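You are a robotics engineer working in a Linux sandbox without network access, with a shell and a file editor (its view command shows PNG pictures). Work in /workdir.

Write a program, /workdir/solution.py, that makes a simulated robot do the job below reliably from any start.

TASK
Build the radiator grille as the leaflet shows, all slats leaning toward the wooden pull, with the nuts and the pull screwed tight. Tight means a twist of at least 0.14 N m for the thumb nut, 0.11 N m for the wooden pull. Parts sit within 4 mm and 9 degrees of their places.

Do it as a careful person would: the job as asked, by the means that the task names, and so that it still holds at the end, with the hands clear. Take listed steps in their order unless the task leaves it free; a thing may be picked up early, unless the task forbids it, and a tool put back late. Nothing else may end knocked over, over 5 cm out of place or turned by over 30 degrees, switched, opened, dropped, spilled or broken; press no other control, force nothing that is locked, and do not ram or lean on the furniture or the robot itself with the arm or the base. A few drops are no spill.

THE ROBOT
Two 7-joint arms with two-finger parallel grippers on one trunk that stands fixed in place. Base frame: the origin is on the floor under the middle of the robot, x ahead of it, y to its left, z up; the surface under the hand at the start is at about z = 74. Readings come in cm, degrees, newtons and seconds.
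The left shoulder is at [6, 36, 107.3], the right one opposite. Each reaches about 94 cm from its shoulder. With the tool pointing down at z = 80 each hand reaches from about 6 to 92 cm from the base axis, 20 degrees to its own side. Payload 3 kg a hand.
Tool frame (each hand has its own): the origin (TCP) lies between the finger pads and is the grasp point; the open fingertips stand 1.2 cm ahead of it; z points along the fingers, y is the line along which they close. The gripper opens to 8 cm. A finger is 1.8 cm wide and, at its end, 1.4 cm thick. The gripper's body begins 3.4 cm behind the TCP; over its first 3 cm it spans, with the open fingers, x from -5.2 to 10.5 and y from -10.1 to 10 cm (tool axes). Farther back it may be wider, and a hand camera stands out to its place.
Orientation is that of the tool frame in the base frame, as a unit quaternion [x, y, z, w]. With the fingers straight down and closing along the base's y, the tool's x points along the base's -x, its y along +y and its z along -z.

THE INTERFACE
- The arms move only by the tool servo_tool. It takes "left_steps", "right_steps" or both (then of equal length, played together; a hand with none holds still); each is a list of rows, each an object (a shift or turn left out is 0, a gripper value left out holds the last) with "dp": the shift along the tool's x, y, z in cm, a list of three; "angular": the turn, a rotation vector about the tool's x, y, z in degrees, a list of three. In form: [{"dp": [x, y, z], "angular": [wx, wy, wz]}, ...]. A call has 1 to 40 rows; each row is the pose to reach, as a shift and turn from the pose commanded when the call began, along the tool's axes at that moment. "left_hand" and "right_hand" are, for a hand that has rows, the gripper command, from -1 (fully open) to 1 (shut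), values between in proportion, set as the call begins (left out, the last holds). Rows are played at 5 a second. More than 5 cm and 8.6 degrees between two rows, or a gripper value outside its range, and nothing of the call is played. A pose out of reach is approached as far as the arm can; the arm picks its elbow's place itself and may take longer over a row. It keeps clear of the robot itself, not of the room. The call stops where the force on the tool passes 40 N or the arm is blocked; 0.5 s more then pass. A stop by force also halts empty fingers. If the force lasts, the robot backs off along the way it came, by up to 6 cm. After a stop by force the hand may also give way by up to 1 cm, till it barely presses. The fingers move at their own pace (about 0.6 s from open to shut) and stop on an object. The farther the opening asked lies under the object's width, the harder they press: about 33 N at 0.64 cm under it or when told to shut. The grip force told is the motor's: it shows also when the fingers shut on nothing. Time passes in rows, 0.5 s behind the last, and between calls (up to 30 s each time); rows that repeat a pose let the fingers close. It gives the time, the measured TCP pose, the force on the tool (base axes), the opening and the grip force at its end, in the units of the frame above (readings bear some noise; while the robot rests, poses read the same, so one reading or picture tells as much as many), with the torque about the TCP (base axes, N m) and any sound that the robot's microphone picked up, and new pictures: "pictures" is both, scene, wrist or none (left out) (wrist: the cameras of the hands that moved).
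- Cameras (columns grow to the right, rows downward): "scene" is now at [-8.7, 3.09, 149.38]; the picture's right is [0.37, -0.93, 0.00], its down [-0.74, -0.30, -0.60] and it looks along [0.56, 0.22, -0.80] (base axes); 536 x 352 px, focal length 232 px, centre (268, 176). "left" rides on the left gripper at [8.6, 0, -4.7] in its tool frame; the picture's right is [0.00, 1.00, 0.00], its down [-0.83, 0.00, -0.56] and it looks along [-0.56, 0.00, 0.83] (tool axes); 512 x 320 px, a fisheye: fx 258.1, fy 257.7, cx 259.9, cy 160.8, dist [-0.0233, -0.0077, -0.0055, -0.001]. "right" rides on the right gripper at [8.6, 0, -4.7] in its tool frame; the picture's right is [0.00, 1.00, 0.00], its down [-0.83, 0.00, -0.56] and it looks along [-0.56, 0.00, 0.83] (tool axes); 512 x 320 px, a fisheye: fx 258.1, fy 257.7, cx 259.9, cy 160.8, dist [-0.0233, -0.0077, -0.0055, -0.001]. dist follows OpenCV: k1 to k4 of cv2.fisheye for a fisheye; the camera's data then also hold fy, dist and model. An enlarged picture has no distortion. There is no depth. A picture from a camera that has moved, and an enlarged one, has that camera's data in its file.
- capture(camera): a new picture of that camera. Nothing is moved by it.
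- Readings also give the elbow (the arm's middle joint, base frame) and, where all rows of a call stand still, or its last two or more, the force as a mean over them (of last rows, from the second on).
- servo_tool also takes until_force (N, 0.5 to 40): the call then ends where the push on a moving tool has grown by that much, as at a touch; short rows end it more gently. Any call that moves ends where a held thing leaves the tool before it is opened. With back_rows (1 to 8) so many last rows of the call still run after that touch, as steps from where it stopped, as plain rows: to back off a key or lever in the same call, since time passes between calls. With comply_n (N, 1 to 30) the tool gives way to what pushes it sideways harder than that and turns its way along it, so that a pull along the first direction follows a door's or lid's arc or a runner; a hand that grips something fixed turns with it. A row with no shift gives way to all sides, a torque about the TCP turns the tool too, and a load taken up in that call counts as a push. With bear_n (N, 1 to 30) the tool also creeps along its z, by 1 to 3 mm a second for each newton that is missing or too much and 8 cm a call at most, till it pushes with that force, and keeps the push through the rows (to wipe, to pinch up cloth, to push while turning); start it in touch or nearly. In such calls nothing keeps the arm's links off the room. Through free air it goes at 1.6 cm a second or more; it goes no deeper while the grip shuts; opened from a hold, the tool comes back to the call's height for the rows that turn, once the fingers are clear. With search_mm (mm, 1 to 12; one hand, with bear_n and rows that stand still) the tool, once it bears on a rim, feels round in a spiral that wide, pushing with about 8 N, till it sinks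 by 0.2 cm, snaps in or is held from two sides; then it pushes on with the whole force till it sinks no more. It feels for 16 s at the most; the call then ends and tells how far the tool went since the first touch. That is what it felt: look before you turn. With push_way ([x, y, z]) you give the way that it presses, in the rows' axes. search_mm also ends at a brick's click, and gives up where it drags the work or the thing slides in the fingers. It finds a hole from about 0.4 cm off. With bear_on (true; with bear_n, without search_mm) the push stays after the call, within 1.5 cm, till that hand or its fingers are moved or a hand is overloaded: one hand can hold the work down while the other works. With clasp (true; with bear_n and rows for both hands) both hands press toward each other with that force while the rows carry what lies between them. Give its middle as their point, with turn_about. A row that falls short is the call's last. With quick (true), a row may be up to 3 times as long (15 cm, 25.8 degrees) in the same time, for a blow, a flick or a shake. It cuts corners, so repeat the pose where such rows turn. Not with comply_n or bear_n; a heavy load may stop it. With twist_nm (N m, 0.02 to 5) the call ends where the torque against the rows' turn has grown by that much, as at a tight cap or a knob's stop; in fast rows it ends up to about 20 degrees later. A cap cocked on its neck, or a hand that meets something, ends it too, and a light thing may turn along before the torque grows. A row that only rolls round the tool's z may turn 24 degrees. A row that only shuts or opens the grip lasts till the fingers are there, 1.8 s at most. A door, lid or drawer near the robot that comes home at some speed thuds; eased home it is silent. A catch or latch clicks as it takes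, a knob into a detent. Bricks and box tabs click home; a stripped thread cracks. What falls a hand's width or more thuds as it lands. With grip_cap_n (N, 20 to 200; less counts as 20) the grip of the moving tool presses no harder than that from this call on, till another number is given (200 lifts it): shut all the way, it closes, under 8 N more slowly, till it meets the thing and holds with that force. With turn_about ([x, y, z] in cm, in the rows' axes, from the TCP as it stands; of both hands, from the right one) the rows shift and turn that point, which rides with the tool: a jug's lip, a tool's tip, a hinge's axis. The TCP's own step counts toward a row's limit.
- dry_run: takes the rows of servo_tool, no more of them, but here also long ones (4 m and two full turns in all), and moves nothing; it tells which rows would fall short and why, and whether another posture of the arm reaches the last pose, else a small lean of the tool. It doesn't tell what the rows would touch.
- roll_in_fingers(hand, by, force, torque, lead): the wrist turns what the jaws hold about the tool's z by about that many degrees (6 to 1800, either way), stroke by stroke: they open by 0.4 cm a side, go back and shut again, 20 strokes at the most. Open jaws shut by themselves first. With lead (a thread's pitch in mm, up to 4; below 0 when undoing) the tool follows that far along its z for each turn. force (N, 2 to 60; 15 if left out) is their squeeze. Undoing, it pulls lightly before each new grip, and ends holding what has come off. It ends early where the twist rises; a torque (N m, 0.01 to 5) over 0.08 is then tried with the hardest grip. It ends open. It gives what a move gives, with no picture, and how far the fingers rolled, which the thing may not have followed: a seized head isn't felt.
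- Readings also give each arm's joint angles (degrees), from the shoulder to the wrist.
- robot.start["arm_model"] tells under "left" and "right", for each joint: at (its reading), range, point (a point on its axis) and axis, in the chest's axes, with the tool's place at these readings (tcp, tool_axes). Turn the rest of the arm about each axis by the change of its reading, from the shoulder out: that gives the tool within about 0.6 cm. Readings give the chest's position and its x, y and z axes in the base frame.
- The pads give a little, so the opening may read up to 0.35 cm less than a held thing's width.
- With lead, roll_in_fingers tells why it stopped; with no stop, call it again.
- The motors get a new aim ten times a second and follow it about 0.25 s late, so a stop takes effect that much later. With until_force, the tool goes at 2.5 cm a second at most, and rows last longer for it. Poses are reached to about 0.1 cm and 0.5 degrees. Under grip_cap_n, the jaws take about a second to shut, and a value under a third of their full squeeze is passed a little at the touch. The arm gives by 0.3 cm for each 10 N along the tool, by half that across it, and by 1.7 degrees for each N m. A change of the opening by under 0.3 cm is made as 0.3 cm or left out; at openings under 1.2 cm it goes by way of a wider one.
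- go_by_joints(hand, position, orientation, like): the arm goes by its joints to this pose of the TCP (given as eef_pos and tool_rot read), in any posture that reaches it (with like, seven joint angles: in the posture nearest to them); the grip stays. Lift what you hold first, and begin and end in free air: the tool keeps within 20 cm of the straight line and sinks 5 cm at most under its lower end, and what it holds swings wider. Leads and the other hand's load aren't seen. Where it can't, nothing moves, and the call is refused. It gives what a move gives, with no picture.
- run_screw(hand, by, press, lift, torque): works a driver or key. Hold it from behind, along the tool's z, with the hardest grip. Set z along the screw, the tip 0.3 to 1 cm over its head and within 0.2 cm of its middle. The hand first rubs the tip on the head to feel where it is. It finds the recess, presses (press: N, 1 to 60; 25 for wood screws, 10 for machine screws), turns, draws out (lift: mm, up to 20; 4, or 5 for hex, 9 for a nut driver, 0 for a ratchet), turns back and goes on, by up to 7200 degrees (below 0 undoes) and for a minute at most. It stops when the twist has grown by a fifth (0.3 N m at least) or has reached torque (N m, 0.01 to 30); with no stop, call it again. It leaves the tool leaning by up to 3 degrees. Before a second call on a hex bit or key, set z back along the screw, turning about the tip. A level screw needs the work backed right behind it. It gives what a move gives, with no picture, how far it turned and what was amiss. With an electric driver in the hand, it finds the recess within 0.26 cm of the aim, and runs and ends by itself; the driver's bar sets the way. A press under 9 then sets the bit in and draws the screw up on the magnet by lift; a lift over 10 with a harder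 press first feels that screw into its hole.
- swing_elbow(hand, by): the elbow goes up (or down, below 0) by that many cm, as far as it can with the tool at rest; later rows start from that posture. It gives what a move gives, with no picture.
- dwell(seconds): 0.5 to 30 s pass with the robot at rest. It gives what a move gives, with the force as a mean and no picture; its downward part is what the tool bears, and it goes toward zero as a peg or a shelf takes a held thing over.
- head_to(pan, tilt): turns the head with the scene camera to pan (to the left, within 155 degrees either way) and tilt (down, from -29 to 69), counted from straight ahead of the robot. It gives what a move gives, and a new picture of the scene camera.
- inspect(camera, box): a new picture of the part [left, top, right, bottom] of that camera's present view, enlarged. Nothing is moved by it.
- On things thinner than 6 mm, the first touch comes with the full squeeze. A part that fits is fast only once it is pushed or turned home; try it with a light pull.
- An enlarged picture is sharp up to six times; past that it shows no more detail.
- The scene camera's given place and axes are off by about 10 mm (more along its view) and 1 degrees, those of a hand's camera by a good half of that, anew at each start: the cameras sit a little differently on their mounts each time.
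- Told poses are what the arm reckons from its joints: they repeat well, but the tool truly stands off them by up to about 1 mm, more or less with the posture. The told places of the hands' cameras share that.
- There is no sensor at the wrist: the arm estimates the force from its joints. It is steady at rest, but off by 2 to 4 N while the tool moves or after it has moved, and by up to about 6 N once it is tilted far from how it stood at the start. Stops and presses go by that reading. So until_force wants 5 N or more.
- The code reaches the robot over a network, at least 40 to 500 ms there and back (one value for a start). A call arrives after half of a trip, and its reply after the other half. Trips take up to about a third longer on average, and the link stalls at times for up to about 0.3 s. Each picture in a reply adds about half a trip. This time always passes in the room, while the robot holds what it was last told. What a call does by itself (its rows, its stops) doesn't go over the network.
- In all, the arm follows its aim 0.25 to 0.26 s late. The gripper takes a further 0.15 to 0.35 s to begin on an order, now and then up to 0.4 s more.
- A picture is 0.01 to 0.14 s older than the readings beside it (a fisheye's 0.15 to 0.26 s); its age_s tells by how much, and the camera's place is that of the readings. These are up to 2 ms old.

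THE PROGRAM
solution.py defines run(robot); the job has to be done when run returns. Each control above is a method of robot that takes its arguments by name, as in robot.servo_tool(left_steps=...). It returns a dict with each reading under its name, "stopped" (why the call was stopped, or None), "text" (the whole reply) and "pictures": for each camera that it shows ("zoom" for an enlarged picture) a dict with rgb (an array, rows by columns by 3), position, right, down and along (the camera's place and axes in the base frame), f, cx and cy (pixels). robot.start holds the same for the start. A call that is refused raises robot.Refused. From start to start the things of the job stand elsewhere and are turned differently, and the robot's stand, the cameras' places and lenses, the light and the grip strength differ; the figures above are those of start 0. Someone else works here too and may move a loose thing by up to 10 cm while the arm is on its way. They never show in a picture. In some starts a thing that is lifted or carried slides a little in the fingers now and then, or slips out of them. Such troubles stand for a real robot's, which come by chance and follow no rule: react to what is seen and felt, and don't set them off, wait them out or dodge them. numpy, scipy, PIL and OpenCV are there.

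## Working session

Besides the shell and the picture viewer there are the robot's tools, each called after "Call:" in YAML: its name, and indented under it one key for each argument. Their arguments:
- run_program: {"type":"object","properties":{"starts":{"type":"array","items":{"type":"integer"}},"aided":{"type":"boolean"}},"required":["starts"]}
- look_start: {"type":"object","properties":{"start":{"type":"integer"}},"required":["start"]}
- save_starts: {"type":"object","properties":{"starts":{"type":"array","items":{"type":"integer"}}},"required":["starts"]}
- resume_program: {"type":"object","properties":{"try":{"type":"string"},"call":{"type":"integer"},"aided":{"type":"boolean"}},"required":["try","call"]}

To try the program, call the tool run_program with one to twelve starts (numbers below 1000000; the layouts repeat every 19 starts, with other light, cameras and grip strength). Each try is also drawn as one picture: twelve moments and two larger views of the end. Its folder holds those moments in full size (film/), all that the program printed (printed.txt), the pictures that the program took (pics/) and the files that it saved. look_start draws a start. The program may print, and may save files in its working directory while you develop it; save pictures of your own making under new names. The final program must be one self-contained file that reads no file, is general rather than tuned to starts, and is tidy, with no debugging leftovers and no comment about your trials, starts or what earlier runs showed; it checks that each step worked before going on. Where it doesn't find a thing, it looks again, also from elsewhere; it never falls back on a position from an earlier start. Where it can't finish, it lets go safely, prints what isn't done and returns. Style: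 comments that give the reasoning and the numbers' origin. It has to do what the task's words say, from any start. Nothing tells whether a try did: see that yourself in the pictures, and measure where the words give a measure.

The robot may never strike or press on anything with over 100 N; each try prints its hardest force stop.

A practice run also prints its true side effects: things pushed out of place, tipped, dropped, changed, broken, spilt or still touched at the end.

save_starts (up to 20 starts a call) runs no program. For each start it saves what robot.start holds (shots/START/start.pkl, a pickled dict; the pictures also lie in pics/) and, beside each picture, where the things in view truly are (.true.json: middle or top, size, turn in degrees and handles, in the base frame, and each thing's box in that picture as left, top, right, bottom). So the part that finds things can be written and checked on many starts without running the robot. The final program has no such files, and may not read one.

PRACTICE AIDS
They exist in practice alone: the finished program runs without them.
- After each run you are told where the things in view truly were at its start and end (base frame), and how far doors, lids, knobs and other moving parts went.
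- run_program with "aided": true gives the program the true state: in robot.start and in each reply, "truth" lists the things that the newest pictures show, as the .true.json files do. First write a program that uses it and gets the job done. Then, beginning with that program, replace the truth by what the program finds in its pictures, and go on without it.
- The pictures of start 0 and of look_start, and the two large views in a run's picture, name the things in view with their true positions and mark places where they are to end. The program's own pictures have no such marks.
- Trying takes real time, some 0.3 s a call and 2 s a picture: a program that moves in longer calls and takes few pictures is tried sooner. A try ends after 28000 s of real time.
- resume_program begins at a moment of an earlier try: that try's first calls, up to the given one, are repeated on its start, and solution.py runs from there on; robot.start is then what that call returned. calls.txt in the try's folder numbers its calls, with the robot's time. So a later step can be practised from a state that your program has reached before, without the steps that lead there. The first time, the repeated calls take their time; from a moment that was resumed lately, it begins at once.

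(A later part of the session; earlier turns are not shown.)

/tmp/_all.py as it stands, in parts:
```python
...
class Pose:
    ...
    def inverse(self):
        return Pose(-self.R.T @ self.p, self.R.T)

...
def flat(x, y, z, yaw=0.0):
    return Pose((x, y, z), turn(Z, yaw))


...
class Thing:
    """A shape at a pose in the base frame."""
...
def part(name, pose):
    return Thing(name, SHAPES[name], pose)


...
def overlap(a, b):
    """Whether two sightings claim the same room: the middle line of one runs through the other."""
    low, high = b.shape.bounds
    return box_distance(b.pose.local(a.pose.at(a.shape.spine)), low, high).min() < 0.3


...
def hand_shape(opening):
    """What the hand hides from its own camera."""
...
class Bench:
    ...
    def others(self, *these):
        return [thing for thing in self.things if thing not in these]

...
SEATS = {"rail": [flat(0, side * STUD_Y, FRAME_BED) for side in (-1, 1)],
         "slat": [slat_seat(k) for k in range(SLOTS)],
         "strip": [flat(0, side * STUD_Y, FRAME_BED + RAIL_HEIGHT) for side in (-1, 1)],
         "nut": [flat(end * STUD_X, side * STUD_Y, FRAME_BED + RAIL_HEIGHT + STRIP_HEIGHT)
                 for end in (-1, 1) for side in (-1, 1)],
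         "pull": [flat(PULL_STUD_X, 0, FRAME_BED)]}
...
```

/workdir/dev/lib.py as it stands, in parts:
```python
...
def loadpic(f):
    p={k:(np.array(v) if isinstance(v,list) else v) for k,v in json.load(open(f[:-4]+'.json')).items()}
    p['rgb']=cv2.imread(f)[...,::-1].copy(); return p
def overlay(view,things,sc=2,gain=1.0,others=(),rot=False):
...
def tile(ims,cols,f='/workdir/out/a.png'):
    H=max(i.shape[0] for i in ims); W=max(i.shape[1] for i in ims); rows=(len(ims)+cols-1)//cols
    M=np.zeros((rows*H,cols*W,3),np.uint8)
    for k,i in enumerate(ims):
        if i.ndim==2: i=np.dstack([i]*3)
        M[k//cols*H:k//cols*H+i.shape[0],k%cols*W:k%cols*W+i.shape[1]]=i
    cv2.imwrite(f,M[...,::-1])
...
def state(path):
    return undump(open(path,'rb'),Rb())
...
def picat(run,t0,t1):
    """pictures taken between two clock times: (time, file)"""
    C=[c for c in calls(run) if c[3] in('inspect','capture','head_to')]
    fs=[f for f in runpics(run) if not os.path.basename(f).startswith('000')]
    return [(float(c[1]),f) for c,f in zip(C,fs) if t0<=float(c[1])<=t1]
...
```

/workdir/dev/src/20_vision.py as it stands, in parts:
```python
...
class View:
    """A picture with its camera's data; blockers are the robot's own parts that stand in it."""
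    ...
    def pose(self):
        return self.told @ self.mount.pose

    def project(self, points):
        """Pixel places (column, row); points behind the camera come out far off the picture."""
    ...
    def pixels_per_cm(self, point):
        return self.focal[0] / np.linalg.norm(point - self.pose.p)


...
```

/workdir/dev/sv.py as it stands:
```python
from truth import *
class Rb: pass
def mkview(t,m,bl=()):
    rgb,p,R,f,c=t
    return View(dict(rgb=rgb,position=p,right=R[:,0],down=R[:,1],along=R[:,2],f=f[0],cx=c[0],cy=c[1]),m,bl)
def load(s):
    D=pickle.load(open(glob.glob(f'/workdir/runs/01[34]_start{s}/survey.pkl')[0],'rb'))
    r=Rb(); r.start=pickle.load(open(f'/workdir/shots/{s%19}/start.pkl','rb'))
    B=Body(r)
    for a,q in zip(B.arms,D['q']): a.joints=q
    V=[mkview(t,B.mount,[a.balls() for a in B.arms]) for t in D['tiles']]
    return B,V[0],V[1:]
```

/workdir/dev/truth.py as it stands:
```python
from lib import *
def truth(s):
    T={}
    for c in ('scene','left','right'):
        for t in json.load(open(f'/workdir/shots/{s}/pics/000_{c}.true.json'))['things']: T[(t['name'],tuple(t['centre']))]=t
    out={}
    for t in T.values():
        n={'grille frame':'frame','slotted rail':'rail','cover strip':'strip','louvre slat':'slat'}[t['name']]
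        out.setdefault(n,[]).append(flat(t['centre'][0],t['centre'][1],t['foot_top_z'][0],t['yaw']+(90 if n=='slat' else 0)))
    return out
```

```bash
cd /workdir/runs; for s in 45 55; do echo == $s; grep -v '^   \[' 027_start$s/log.txt | cut -c1-200 | sed -n 1,400p | grep -n -B8 -A2 "TROUBLE" | head -70; done
```

```text
== 45
39-  early 0.3 short 0.08
40-  confirm 0.85 [-0.05 -0.   -0.03] 0.44 off 0.09
41-choose left slat [48.61 56.26 74.6 ] -85 place [49.13 29.51 76.1 ] -4 cost 5.66
42-  sight 1.0 [49.1  56.15 74.6 ] 94.42 moved [0.5  0.21]
43-  sight 0.86 [49.1  56.18 74.6 ] 94.23 moved [0.03 0.2 ]
44-  load 0.89 0.9 frame moved [0.   0.02] 0.02 slid [-0.01  0.02 -0.31] [-0.03 -0.95  0.05]
45-  early 0.5 short 0.06
46-  confirm 0.95 [0.46 0.54 0.85] 4.43 off 1.6
47:TROUBLE 281.6 the slat doesn't sit in its place
48-choose right slat [49.64 28.99 76.95] -6 place [49.13 29.49 76.1 ] -4 cost 3.63
49-  sight 0.99 [49.44 28.98 76.95] 174.49 moved [0.2  0.64]
50-  sight 0.85 [49.45 29.   76.95] 174.54 moved [0.02 0.05]
51-  load 0.92 0.88 frame moved [-0.06  0.04] 0.4 slid [-0.43 -0.02  0.25] [-0.   -4.16 -0.13]
52-  early 0.1 short 0.94
53-  load 0.98 0.77 frame moved [-0.05 -0.03] 0.02 slid [-0.06  0.02  0.19] [ 0.    0.49 -0.22]
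54-  early 0.1 short 0.37
55-  load 0.98 0.77 frame moved [0.01 0.06] 0.01 slid [ 0.04 -0.   -0.08] [-0.    0.29 -0.  ]
56-  early 0.1 short 0.42
57-  load 0.95 0.71 frame moved [-0.02  0.07] -0.04 slid [ 0.01 -0.02 -0.06] [ 0.    0.39 -0.05]
58:TROUBLE 334.5 the slat stays 0.4 cm short of its place
59-set down slat [63.  9. 74.] 90.0 cost 2.22
60-choose right slat [63.  9. 74.] -90 place [48.95 29.64 76.1 ] -3 cost 4.11
61-  sight 0.99 [62.93  8.95 74.  ] 90.2 moved [0.09 0.2 ]
62-  sight 0.96 [62.94  8.95 74.  ] 90.19 moved [0.01 0.01]
63-  load 0.98 0.8 frame moved [ 0.05 -0.03] 0.09 slid [-0.14  0.06 -0.13] [-0.   -0.01 -0.2 ]
64-  early 0.3 short 0.06
65-  confirm 0.94 [0.39 0.47 0.68] 3.46 off 1.29
66:TROUBLE 388.3 the slat doesn't sit in its place
67-  sight 1.0 [ 41.09 -17.88  74.  ] -26.6 moved [0.27 3.19]
68-  sight 0.85 [ 41.12 -17.9   74.  ] -26.6 moved [0.04 0.  ]
69-DROPPED 1 nut [54.67  4.13 76.  ] 0.85
70-somehow left pull [ 50.47 -18.19  75.1 ] tool z [ 0. -0. -1.] width 2.2 then True cost 0.09
71-  sight 0.98 [ 50.66 -17.98  75.1 ] -63.1 moved [0.29 2.1 ]
72-  sight 0.78 [ 50.63 -17.99  75.1 ] -63.04 moved [0.03 0.05]
73-DROPPED 2 pull [49.09 -8.03 76.  ] 0.33
74-  sight 0.95 [44.55 -8.13 75.2 ] 173.47 moved [0.43 3.21]
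75-  sight 0.96 [44.59 -8.12 75.2 ] 173.45 moved [0.04 0.03]
76:TROUBLE 494.8 the fingers met something on the way down to the strip
77-  sight 0.98 [ 26.14 -17.06  74.  ] 4.88 moved [0.21 3.41]
78-  sight 0.9 [ 26.11 -17.07  74.  ] 4.88 moved [0.03 0.  ]
== 55
27-  short 0.05 [0.4 0.1 5.6]
28-  confirm 0.87 [-0.02  0.11  0.  ] 1.58 off 0.1
29-choose left slat [62.03 55.   74.6 ] 83 place [62.04 38.24 76.1 ] 0 cost 2.43
30-  sight 1.0 [62.   55.13 74.6 ] -96.96 moved [0.13 0.19]
31-  sight 0.94 [61.99 55.12 74.6 ] -96.95 moved [0.01 0.01]
32-  load 0.98 0.82 frame moved [-0.04  0.09] -0.07 slid [ 0.08 -0.08 -0.05] [ 0.    1.08 -0.04]
33-  early 0.1 short 0.1
34-  confirm 0.9 [0.26 0.44 0.56] 3.35 off 1.1
35:TROUBLE 195.9 the slat doesn't sit in its place
36-choose left slat [62.49 38.04 76.67] -2 place [62.05 38.31 76.1 ] -1 cost 0.66
37-  sight 0.97 [62.51 37.97 76.67] 177.89 moved [0.08 0.21]
38-  sight 0.94 [62.46 38.   76.67] 177.8 moved [0.06 0.09]
39-  load 1.0 0.84 frame moved [-0.01  0.01] -0.06 slid [-0.37 -0.05  0.17] [ 0.   -2.87  0.01]
40-  early 0.1 short 0.4
41-  load 1.0 0.85 frame moved [-0.   -0.01] 0.03 slid [ 0.04 -0.02  0.04] [-0.    0.39  0.12]
42-  early 0.1 short 0.35
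43-  load 0.98 0.85 frame moved [ 0.01 -0.02] 0.02 slid [ 0.   -0.02  0.01] [-0.   -0.12  0.01]
44-  early 0.1 short 0.36
45-  load 1.0 0.83 frame moved [0.01 0.  ] 0.02 slid [-0.02  0.01  0.01] [-0.    0.1   0.01]
46:TROUBLE 249.1 the slat stays 0.4 cm short of its place
47-set down slat [39.  0. 74.] 90.0 cost 2.26
48-choose left slat [39.  0. 74.] 90 place [62.04 38.29 76.1 ] -1 cost 0.49
--
52-  early 0.1 short 0.18
53-  confirm 0.88 [-0.17 -0.01 -0.13] 1.55 off 0.31
54-choose left slat [53.12 56.14 74.6 ] -97 place [62.03 35.69 76.1 ] -1 cost 5.46
55-  sight 0.97 [53.14 56.29 74.6 ] 82.96 moved [0.15 0.15]
56-  sight 0.98 [53.14 56.32 74.6 ] 82.84 moved [0.03 0.12]
57-  load 0.96 0.78 frame moved [-0.02 -0.01] -0.01 slid [ 0.2  -0.18 -0.13] [ 0.    0.69 -0.01]
58-  early 0.3 short 0.03
59-  confirm 0.84 [0.44 0.49 0.74] 4.37 off 1.47
60:TROUBLE 341.2 the slat doesn't sit in its place
61-choose left slat [62.5  35.24 76.84] -2 place [62.01 35.69 76.1 ] -1 cost 3.61
62-  sight 0.86 [62.4  35.29 76.84] 177.77 moved [0.11 0.1 ]
63-  sight 0.79 [62.28 35.26 76.84] 177.56 moved [0.13 0.22]
64-  load 0.98 0.8 frame moved [0.03 0.05] 0.11 slid [-0.27 -0.12  0.31] [-0.   -4.04 -0.03]
65-  early 0.1 short 0.43
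66-  load 0.97 0.69 frame moved [0.02 0.  ] 0.17 slid [ 0.01  0.03 -0.03] [ 0.   -2.27 -0.16]
67-  early 0.1 short 0.39
68-  load 1.0 0.74 frame moved [ 0.01 -0.01] -0.1 slid [-0.07 -0.01  0.08] [ 0.   -1.13 -0.05]
69-  early 0.1 short 0.28
70-  load 0.98 0.82 frame moved [0.02 0.02] 0.03 slid [-0.06  0.    0.08] [ 0.   -0.52 -0.02]
71:TROUBLE 393.8 the slat stays 0.3 cm short of its place
72-set down slat [39.  0. 74.] 90.0 cost 2.5
73-  sight 1.0 [44.29 57.33 74.6 ] -97.01 moved [0.08 0.13]
```

```bash
cd /workdir/runs; for s in 45 55; do echo == $s; grep -v '^   \[' 027_start$s/log.txt | cut -c1-200 | sed -n 1,46p; done; grep -h "confirm" 027_start*/log.txt | awk '{print $NF}' | sort -n | tr '\n' ' '
```

```text
== 45
room 22.5 67.75 [(array([ 71. , -49.5]), 0), (array([72.91, 15.3 ]), 0)]
left 5 share 0.94 mount [-0.55 -0.26 -0.41] [ 0.26  0.26 -0.26] frame [48.61 21.02 74.  ] 86.26
stud redness [0.49 0.29]
right 5 share 0.92 mount [-0.14  0.13 -0.18] [-0.11  0.3  -0.08] frame [48.43 21.11 74.  ] -93.4
stud redness [0.19 0.51]
scene share 0.99 [ 0.15 -0.32 -0.97] [-0.77 -0.49 -0.44]
room 21.25 68.25 [(array([ 70.19, -48.89]), 1), (array([71.23, 15.88]), 0)]
strip [([45.1, -2.3], 177, 0.97), ([44.8, -7.7], 177, 0.96)]
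rail [([27.3, 23.6], -85, 0.9), ([33.3, 20.2], -87, 0.87)]
slat [([63.5, 57.4], 95, 0.9), ([33.7, 55.1], 95, 0.84), ([54.6, 56.7], 95, 0.82), ([51.6, 56.5], 95, 0.8), ([48.6, 56.3], 95, 0.79), ([45.6, 56.0], 95, 0.75), ([42.6, 55.8], 95, 0.75), ([36.7, 55.3],
pull [([50.5, -18.2], -65, 0.88)]
nut [([26.3, -17.2], 1, 0.88), ([41.3, -18.0], 0, 0.87), ([66.6, 21.4], -1, 0.81), ([33.5, -13.9], 1, 0.78)]
choose right rail [33.27 20.24 74.  ] -87 place [41.05 21.55 75.4 ] -93 cost 3.04
  sight 0.91 [33.29 20.29 74.  ] -87.52 moved [0.05 0.03]
  sight 0.93 [33.32 20.26 74.  ] -87.5 moved [0.04 0.02]
  load 0.96 0.95 frame moved [0.06 0.06] -0.22 slid [-0.   -0.02 -0.02] [ 0.    0.16 -0.03]
  load 0.99 1 frame moved [0. 0.] 0.0 slid [ 0.02 -0.04 -0.01] [ 0.01 -0.03  0.04]
  ends [-0.85 -0.75] [0.7 0.3 0.7]
  short 0.04 [-2.6 -2.7  6.6]
  confirm 0.82 [-0.08  0.1  -0.06] 1.66 off 0.13
choose right rail [27.3 23.6 74. ] -85 place [55.83 20.69 75.4 ] -94 cost 3.22
  sight 0.93 [27.34 23.66 74.  ] -85.39 moved [0.08 0.03]
  sight 0.98 [27.39 23.67 74.  ] -85.39 moved [0.05 0.  ]
  load 0.97 0.88 frame moved [0.08 0.01] 0.2 slid [-0.01  0.05 -0.02] [ 0.   -0.13 -0.14]
  load 0.93 1 frame moved [0. 0.] 0.0 slid [ 0.04  0.02 -0.  ] [ 0.    0.15 -0.08]
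  ends [-0.78 -0.84] [ 0.2 -0.4 -0.4]
  short 0.02 [-2.2 -2.1  5.9]
  confirm 0.79 [-0.02  0.03 -0.05] 0.72 off 0.1
choose left slat [54.58 56.73 74.6 ] -85 place [49.29 34.73 76.1 ] -3 cost 2.7
  sight 1.0 [55.07 56.62 74.6 ] 94.4 moved [0.5  0.16]
  sight 0.77 [55.05 56.61 74.6 ] 94.38 moved [0.02 0.02]
  load 0.95 0.91 frame moved [0.11 0.05] -0.33 slid [-0.03  0.02 -0.18] [-0.03 -0.34 -0.1 ]
  early 0.1 short 0.09
  confirm 0.89 [-0.04  0.05 -0.03] 0.36 off 0.11
choose left slat [51.6  56.49 74.6 ] -85 place [49.31 32.13 76.1 ] -4 cost 5.71
  sight 1.0 [52.08 56.41 74.6 ] 94.4 moved [0.49 0.22]
  sight 0.94 [52.07 56.41 74.6 ] 94.3 moved [0.01 0.1 ]
  load 0.91 0.93 frame moved [-0.    0.02] 0.0 slid [ 0.   -0.02 -0.16] [-0.02  0.05 -0.03]
  early 0.3 short 0.08
  confirm 0.85 [-0.05 -0.   -0.03] 0.44 off 0.09
choose left slat [48.61 56.26 74.6 ] -85 place [49.13 29.51 76.1 ] -4 cost 5.66
  sight 1.0 [49.1  56.15 74.6 ] 94.42 moved [0.5  0.21]
  sight 0.86 [49.1  56.18 74.6 ] 94.23 moved [0.03 0.2 ]
  load 0.89 0.9 frame moved [0.   0.02] 0.02 slid [-0.01  0.02 -0.31] [-0.03 -0.95  0.05]
  early 0.5 short 0.06
  confirm 0.95 [0.46 0.54 0.85] 4.43 off 1.6
== 55
room 33.75 73.25 [(array([ 80.04, -41.92]), -1), (array([79.27, 19.63]), 1)]
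left 5 share 0.89 mount [-0.07 -0.05  1.1 ] [-0.19 -0.12 -0.06] frame [61.97 24.6  74.  ] 89.6
stud redness [0.42 0.23]
right 5 share 0.98 mount [-0.13  0.44  1.25] [ 0.29 -0.18 -0.19] frame [61.93 24.43 74.  ] -90.48
stud redness [0.07 0.42]
scene share 0.94 [ 0.13 -0.68 -0.94] [ 0.64  0.82 -0.58]
room 35.75 73.0 [(array([ 84.81, -44.23]), 0), (array([83.09, 17.34]), 2)]
strip [([60.6, -1.3], 179, 0.98), ([60.5, -6.7], 179, 0.96)]
rail [([47.8, 25.5], -91, 0.88), ([42.0, 29.0], -95, 0.85)]
slat [([41.2, 57.7], 83, 0.91), ([59.1, 55.4], 83, 0.84), ([62.0, 55.0], 83, 0.83), ([44.2, 57.3], 83, 0.8), ([50.1, 56.5], 83, 0.79), ([56.1, 55.8], 83, 0.79), ([53.1, 56.1], 83, 0.78), ([47.2, 56.9]
pull [([76.6, 13.6], 78, 0.66)]
nut [([67.6, -14.1], 0, 0.79), ([75.4, -21.7], -1, 0.76), ([81.1, -12.7], 0, 0.74), ([45.0, -13.3], 0, 0.73)]
choose right rail [41.98 29.01 74.  ] -95 place [54.53 24.49 75.4 ] -90 cost 3.01
  sight 0.97 [41.98 28.9  74.  ] -94.76 moved [0.12 0.01]
  sight 0.99 [41.98 28.89 74.  ] -94.79 moved [0.01 0.03]
  load 0.99 0.98 frame moved [-0.02 -0.07] -0.07 slid [ 0.01 -0.2  -0.05] [-0.03  0.14 -0.02]
  load 0.99 1 frame moved [0. 0.] 0.0 slid [ 0.   -0.    0.01] [-0.02  0.02  0.02]
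  ends [-0.77 -0.86] [-1.2 -0.9 -2.5]
  short 0.05 [-2.7 -2.4  4.4]
  confirm 0.95 [-0.03  0.    0.01] 0.33 off 0.04
choose left rail [47.77 25.5  74.  ] 89 place [69.32 24.35 75.4 ] 90 cost 3.59
  sight 0.93 [47.76 25.57 74.  ] -90.54 moved [0.07 0.13]
  sight 0.89 [47.74 25.54 74.  ] -90.58 moved [0.04 0.04]
  load 0.93 0.89 frame moved [-0.02  0.2 ] 0.04 slid [ 0.03  0.06 -0.05] [-0.    0.07  0.03]
  load 0.9 1 frame moved [0. 0.] 0.0 slid [ 0.01  0.03 -0.02] [-0.01  0.    0.03]
  ends [-0.82 -0.74] [ 1.5 -1.  -0.8]
  short 0.05 [0.4 0.1 5.6]
  confirm 0.87 [-0.02  0.11  0.  ] 1.58 off 0.1
choose left slat [62.03 55.   74.6 ] 83 place [62.04 38.24 76.1 ] 0 cost 2.43
  sight 1.0 [62.   55.13 74.6 ] -96.96 moved [0.13 0.19]
  sight 0.94 [61.99 55.12 74.6 ] -96.95 moved [0.01 0.01]
  load 0.98 0.82 frame moved [-0.04  0.09] -0.07 slid [ 0.08 -0.08 -0.05] [ 0.    1.08 -0.04]
  early 0.1 short 0.1
  confirm 0.9 [0.26 0.44 0.56] 3.35 off 1.1
TROUBLE 195.9 the slat doesn't sit in its place
choose left slat [62.49 38.04 76.67] -2 place [62.05 38.31 76.1 ] -1 cost 0.66
  sight 0.97 [62.51 37.97 76.67] 177.89 moved [0.08 0.21]
  sight 0.94 [62.46 38.   76.67] 177.8 moved [0.06 0.09]
  load 1.0 0.84 frame moved [-0.01  0.01] -0.06 slid [-0.37 -0.05  0.17] [ 0.   -2.87  0.01]
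  early 0.1 short 0.4
  load 1.0 0.85 frame moved [-0.   -0.01] 0.03 slid [ 0.04 -0.02  0.04] [-0.    0.39  0.12]
  early 0.1 short 0.35
  load 0.98 0.85 frame moved [ 0.01 -0.02] 0.02 slid [ 0.   -0.02  0.01] [-0.   -0.12  0.01]
  early 0.1 short 0.36
  load 1.0 0.83 frame moved [0.01 0.  ] 0.02 slid [-0.02  0.01  0.01] [-0.    0.1   0.01]
TROUBLE 249.1 the slat stays 0.4 cm short of its place
0.04 0.04 0.05 0.05 0.09 0.1 0.1 0.1 0.1 0.11 0.11 0.12 0.13 0.18 0.31 1.1 1.29 1.47 1.6 
```

```bash
cd /workdir/dev; ./r <<'E'
for r,t0,t1 in (('027_start55',170,198),):
    print(picat(r,t0,t1))
    fs=[f for t,f in picat(r,t0,t1)]
    tile([cv2.resize(loadpic(f)['rgb'],None,fx=1.5,fy=1.5,interpolation=cv2.INTER_CUBIC) for f in fs[-4:]],2)
E
```

```text
[(170.7, '/workdir/runs/027_start55/pics/123_zoom.png'), (174.0, '/workdir/runs/027_start55/pics/127_left.png'), (183.8, '/workdir/runs/027_start55/pics/134_left.png'), (196.2, '/workdir/runs/027_start55/pics/142_left.png')]
```

View /workdir/out/a.png

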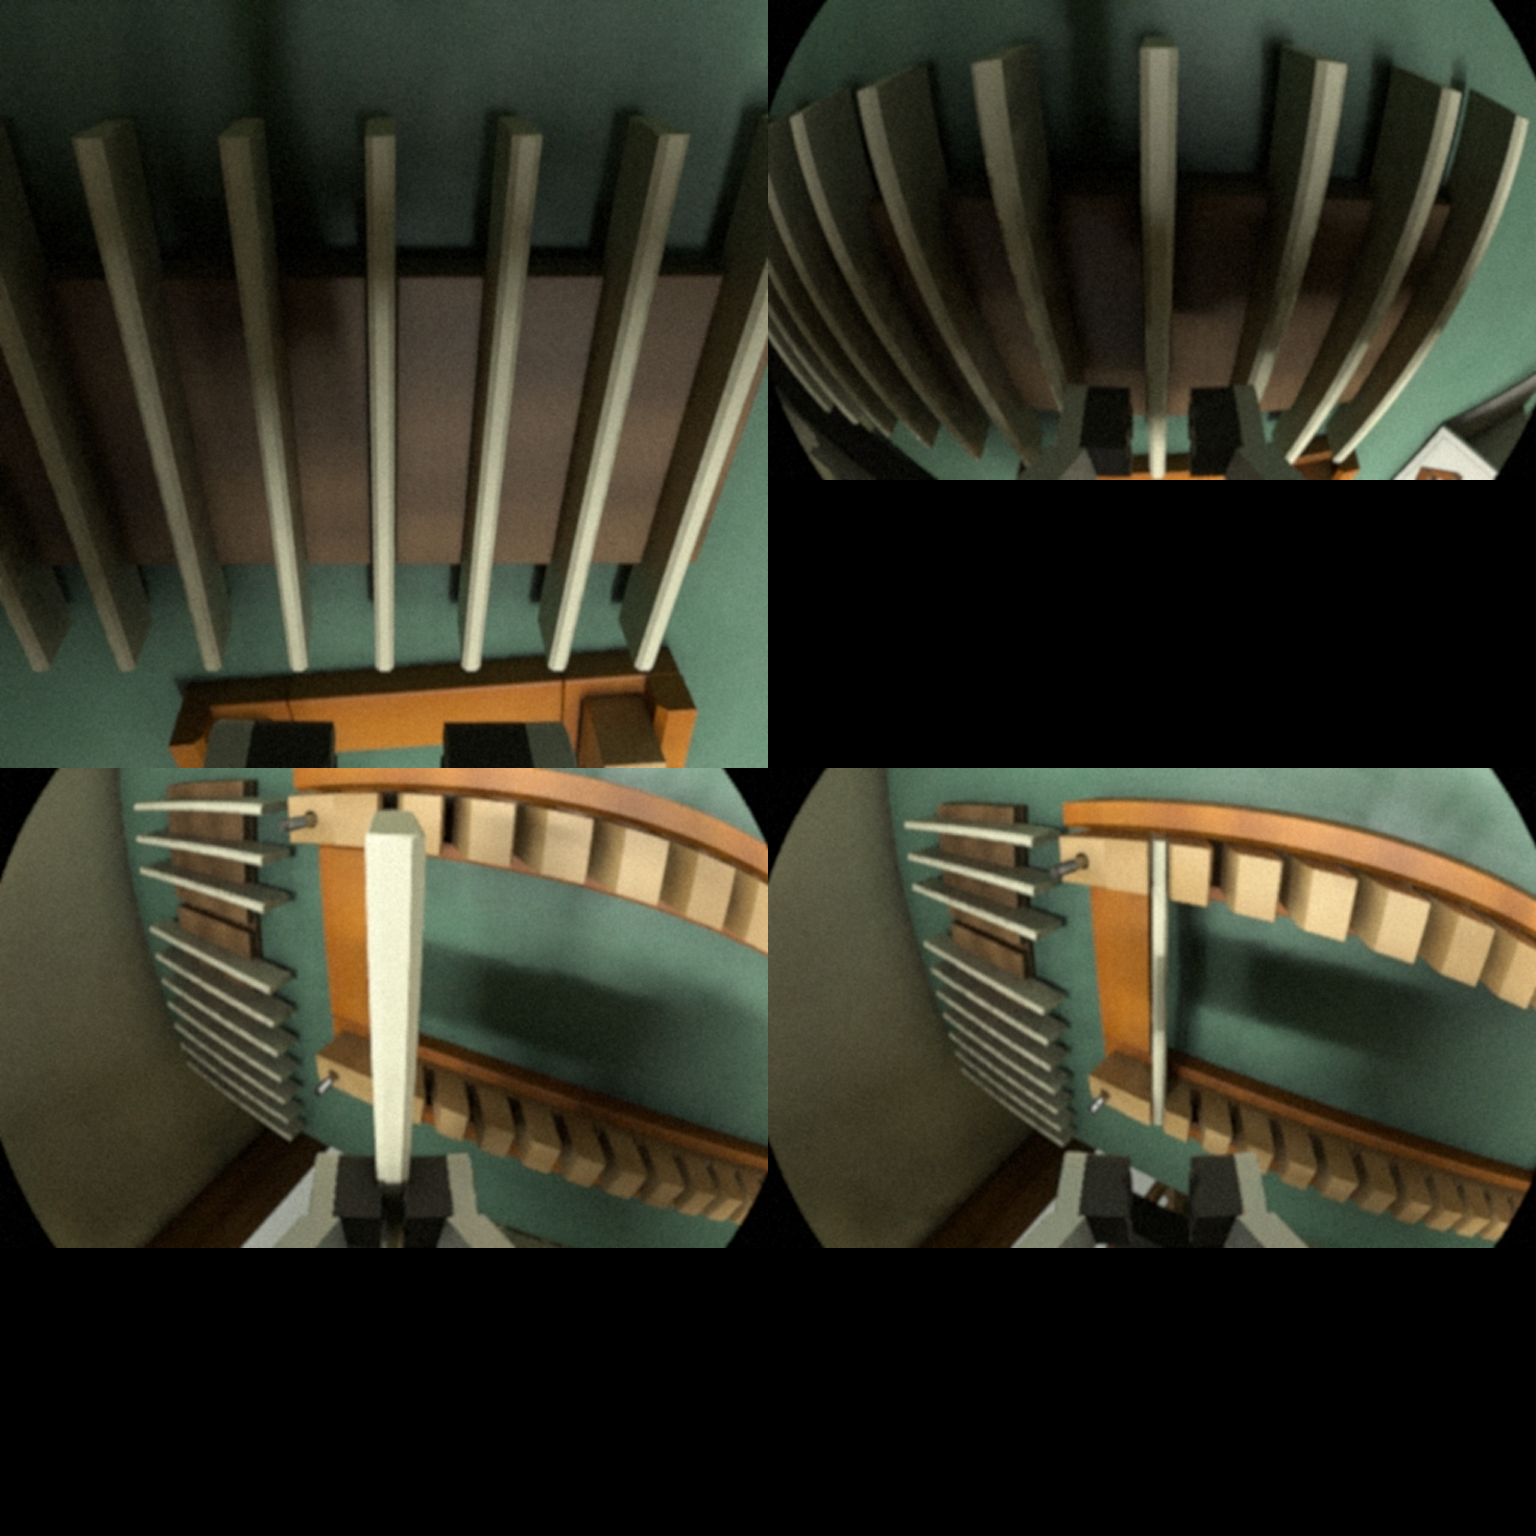

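```bash
cd /workdir/runs; ls 027_start55 | head -30; cat 027_start55/printed.txt | cut -c1-250 | head -30; cd ../dev; ./r <<'E'
r='027_start55'
F=state(pk(r)[0]); B=F.bench
print(pk(r))
t=[x for x in B.loose if x.name=='slat' and overlap(x,B.frame)][0]
arm=F.body.left
ims=[]
for tt,f in picat(r,190,225):
    print(tt,f)
    v=View(loadpic(f),arm.mount if loadpic(f)['position'][2]<140 else F.body.mount)
    if loadpic(f)['position'][2]>140: continue
    t2=part('slat',B.frame.pose@SEATS['slat'][0])
    ims.append(overlay(v,[t2],2,others=B.others(t)))
tile(ims[:4],2)
E
```

```text
calls.txt
d1.pkl
d2.pkl
d3.pkl
d4.pkl
d5.pkl
d6.pkl
film
film.png
log.txt
pics
printed.txt
solution.py
trace.txt
v1.pkl
v2.pkl
v3.pkl
v4.pkl
v5.pkl
v6.pkl
fit slat the slat doesn't sit in its place
fit slat the slat stays 0.4 cm short of its place
fit slat the slat doesn't sit in its place
fit slat the slat stays 0.3 cm short of its placeTraceback (most recent call last):
  File "/workdir/dev/_snip.py", line 3, in <module>
    F=state(pk(r)[0]); B=F.bench
            ~~~~~^^^
IndexError: list index out of range
```

```bash
cd /workdir/dev; ./r <<'E'
r='027_start55'
F=state(pk(r,'d')[0]); B=F.bench
arm=F.body.left
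ims=[]
P=picat(r,183,260)
for tt,f in P:
    pic=loadpic(f)
    print(tt,f,pic['position'].round(1))
B.frame.pose=flat(61.93,24.55,74,-90.5)
sel=[f for tt,f in P if loadpic(f)['position'][2]<140][:6]
for f in sel:
    v=View(loadpic(f),arm.mount)
    ims.append(overlay(v,[],1.5))
tile(ims,2)
E
```

```text
183.8 /workdir/runs/027_start55/pics/134_left.png [71.6 29.  92.2]
196.2 /workdir/runs/027_start55/pics/142_left.png [73.9 29.  91.9]
210.4 /workdir/runs/027_start55/pics/150_zoom.png [73.1 28.4 92.6]
214.1 /workdir/runs/027_start55/pics/153_left.png [71.6 32.7 85.4]
223.1 /workdir/runs/027_start55/pics/160_left.png [71.6 28.9 92.2]
232.2 /workdir/runs/027_start55/pics/166_left.png [71.3 31.4 88. ]
240.8 /workdir/runs/027_start55/pics/171_left.png [71.4 31.4 88. ]
249.4 /workdir/runs/027_start55/pics/177_left.png [71.3 31.3 88.1]
```

View /workdir/out/a.png

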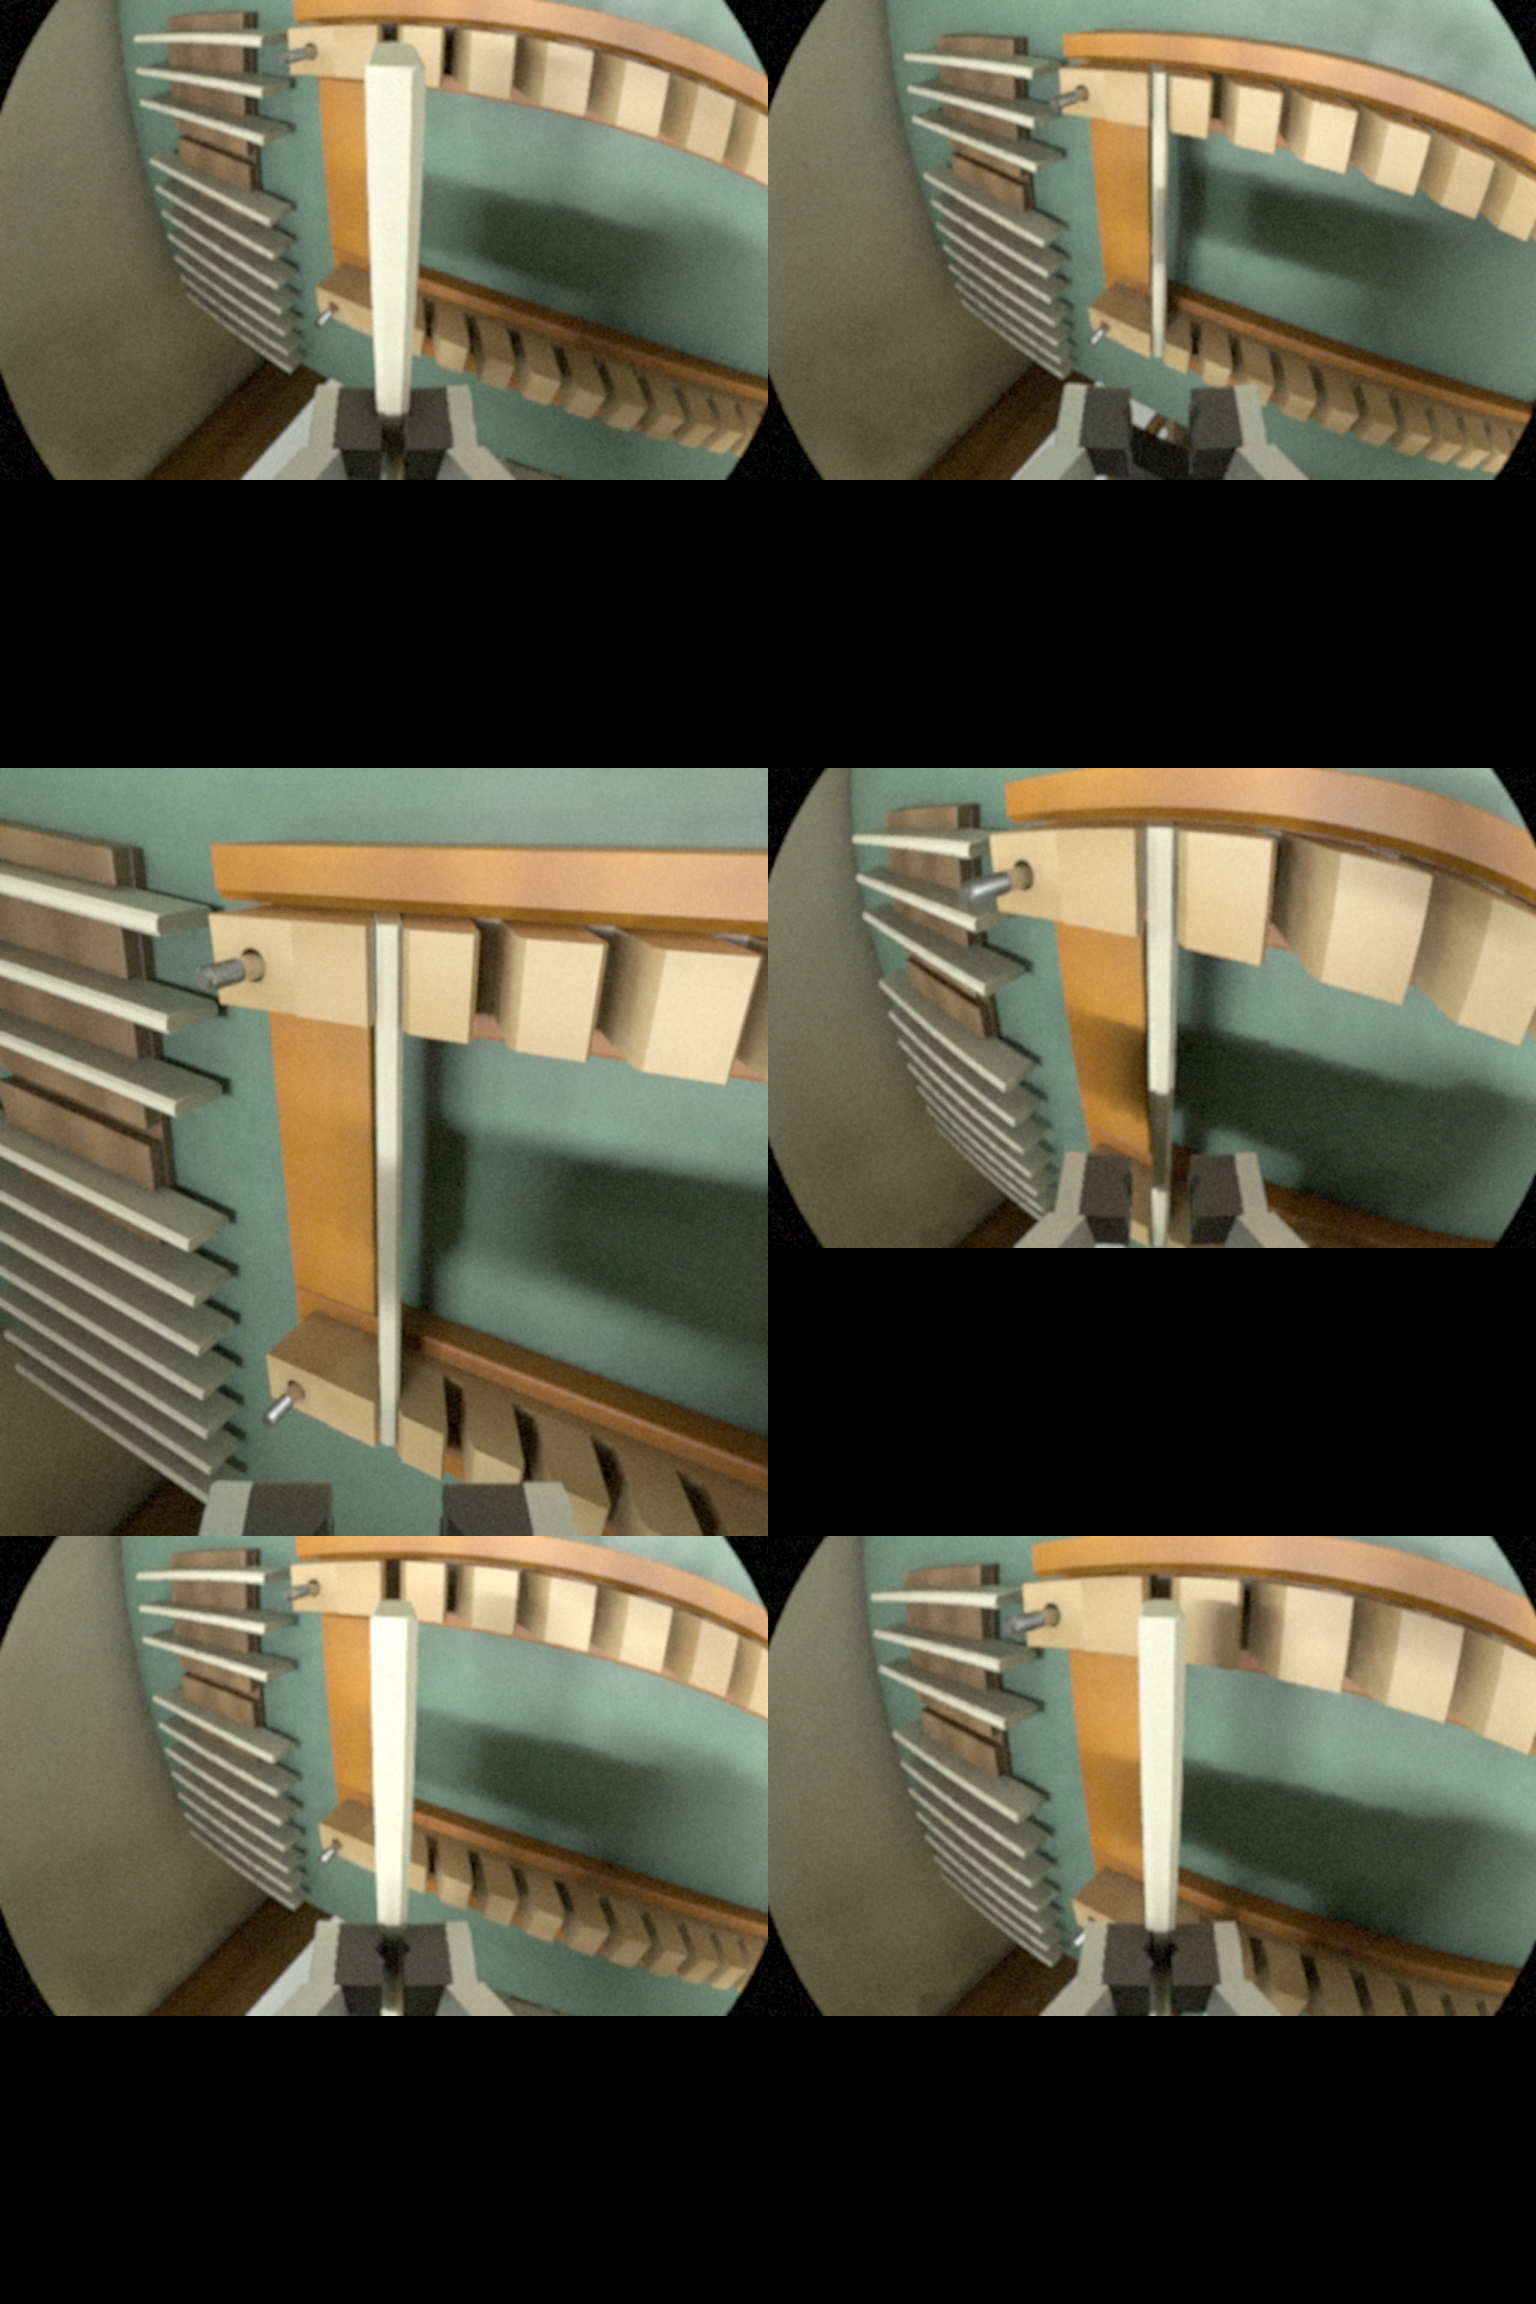

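```bash
cd /workdir/dev; cat > drops.py <<'E'
from sv import *
def alld():
    out=[]
    for f in sorted(glob.glob('/workdir/runs/027_start*/v*.pkl')):
        out.append((int(f.split('start')[1][:2]),int(os.path.basename(f)[1:-4])))
    return out
def drop(s,k):
    D=pickle.load(open(f'/workdir/runs/027_start{s}/v{k}.pkl','rb')); F=state(f'/workdir/runs/027_start{s}/d{k}.pkl')
    arm=getattr(F.body,D['side'])
    V=[]
    for t in D['views']:
        v=mkview(t,arm.mount)
        v.blockers=[Thing('hand',hand_shape(arm.opening),v.told@arm.told_camera.inverse())]
        V.append(v)
    return D,F,V
def label(im,t):
    im=im.copy(); cv2.putText(im,t,(3,14),0,0.5,(255,255,0),2); return im
E
./r <<'E'
from drops import *
L=alld(); by={}
for s,k in L:
    D=pickle.load(open(f'/workdir/runs/027_start{s}/v{k}.pkl','rb')); by.setdefault(D['name'],[]).append((s,k,len(D['views'])))
for n in by: print(n,len(by[n]),by[n])
ims=[]
for s,k,_ in by['nut']:
    D,F,V=drop(s,k); ims.append(label(cv2.resize(overlay(V[0],[],1),(310,310),interpolation=cv2.INTER_AREA),f'{s}.{k}'))
print(V[0].rgb.shape,V[0].focal)
tile(ims,6)
E
```

```text
slat 26 [(41, 1, 4), (41, 4, 4), (41, 7, 4), (42, 1, 4), (42, 7, 4), (44, 1, 4), (44, 4, 4), (44, 7, 4), (49, 1, 4), (49, 4, 4), (49, 6, 4), (50, 1, 4), (50, 6, 4), (51, 1, 4), (51, 7, 4), (52, 1, 4), (52, 4, 4), (52, 7, 4), (53, 1, 4), (53, 7, 4), (54, 1, 4), (54, 6, 4), (55, 1, 4), (55, 3, 4), (56, 1, 4), (56, 7, 4)]
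nut 23 [(41, 2, 4), (41, 5, 4), (42, 3, 4), (44, 2, 4), (44, 5, 4), (45, 1, 4), (45, 3, 4), (49, 2, 4), (49, 5, 4), (50, 3, 4), (50, 7, 4), (51, 3, 4), (51, 8, 4), (52, 2, 4), (52, 5, 4), (53, 3, 4), (53, 8, 4), (54, 3, 4), (54, 7, 4), (55, 2, 4), (55, 6, 4), (56, 3, 4), (56, 8, 4)]
pull 12 [(41, 3, 4), (42, 4, 4), (44, 3, 4), (45, 2, 4), (49, 3, 4), (50, 4, 4), (51, 4, 4), (52, 3, 4), (53, 4, 4), (54, 4, 4), (55, 4, 4), (56, 4, 4)]
strip 10 [(41, 6, 4), (42, 5, 4), (42, 8, 4), (44, 6, 4), (51, 5, 4), (52, 6, 4), (53, 5, 4), (54, 8, 4), (55, 5, 4), (56, 5, 4)]
rail 12 [(42, 2, 4), (42, 6, 4), (50, 2, 4), (50, 5, 4), (51, 2, 4), (51, 6, 4), (53, 2, 4), (53, 6, 4), (54, 2, 4), (54, 5, 4), (56, 2, 4), (56, 6, 4)]
(512, 512, 3) [186.2 186.2]
```

View /workdir/out/a.png

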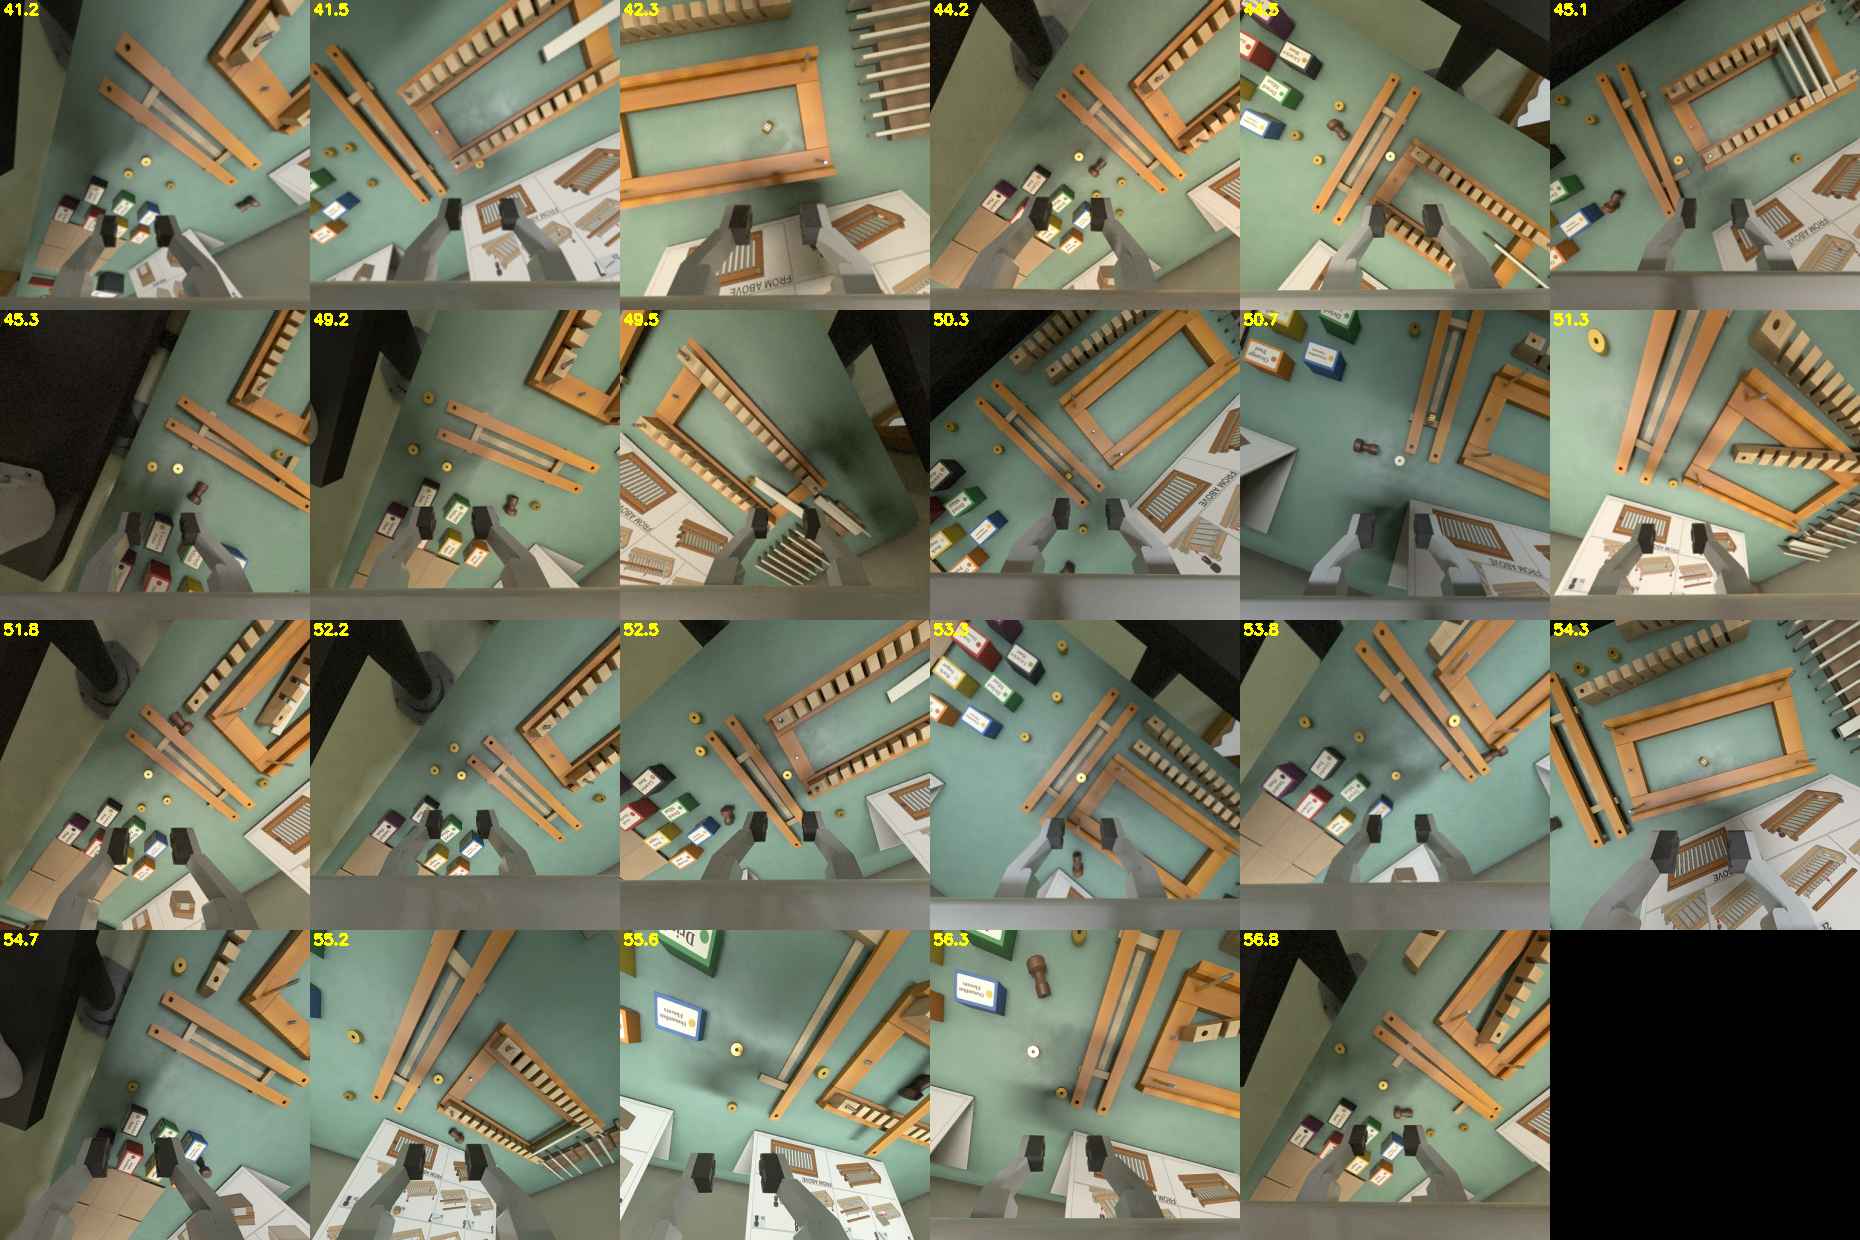

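```bash
cd /workdir/dev; ./r <<'E'
from drops import *
L=alld(); by={}
for s,k in L:
    D=pickle.load(open(f'/workdir/runs/027_start{s}/v{k}.pkl','rb')); by.setdefault(D['name'],[]).append((s,k,len(D['views'])))
def crop(D,v,r=15,n=310):
    px=v.project(D['site']+np.array([[0,0,0.]]))[0]; h=r*v.pixels_per_cm(D['site'])
    M=np.array([[n/2/h,0,n/2-px[0]*n/2/h],[0,n/2/h,n/2-px[1]*n/2/h]])
    return cv2.warpAffine(overlay(v,[],1),M,(n,n),flags=cv2.INTER_CUBIC)
for nm,f in ((('slat',),'a'),(('pull','strip','rail'),'b')):
    ims=[]
    for n in nm:
        for s,k,_ in by[n]:
            D,F,V=drop(s,k); ims.append(label(crop(D,V[0],15 if n in('slat','pull') else 24,270),f'{s}.{k}'))
    tile(ims,7,f'/workdir/out/{f}.png')
E
```

```text
(no output)
```

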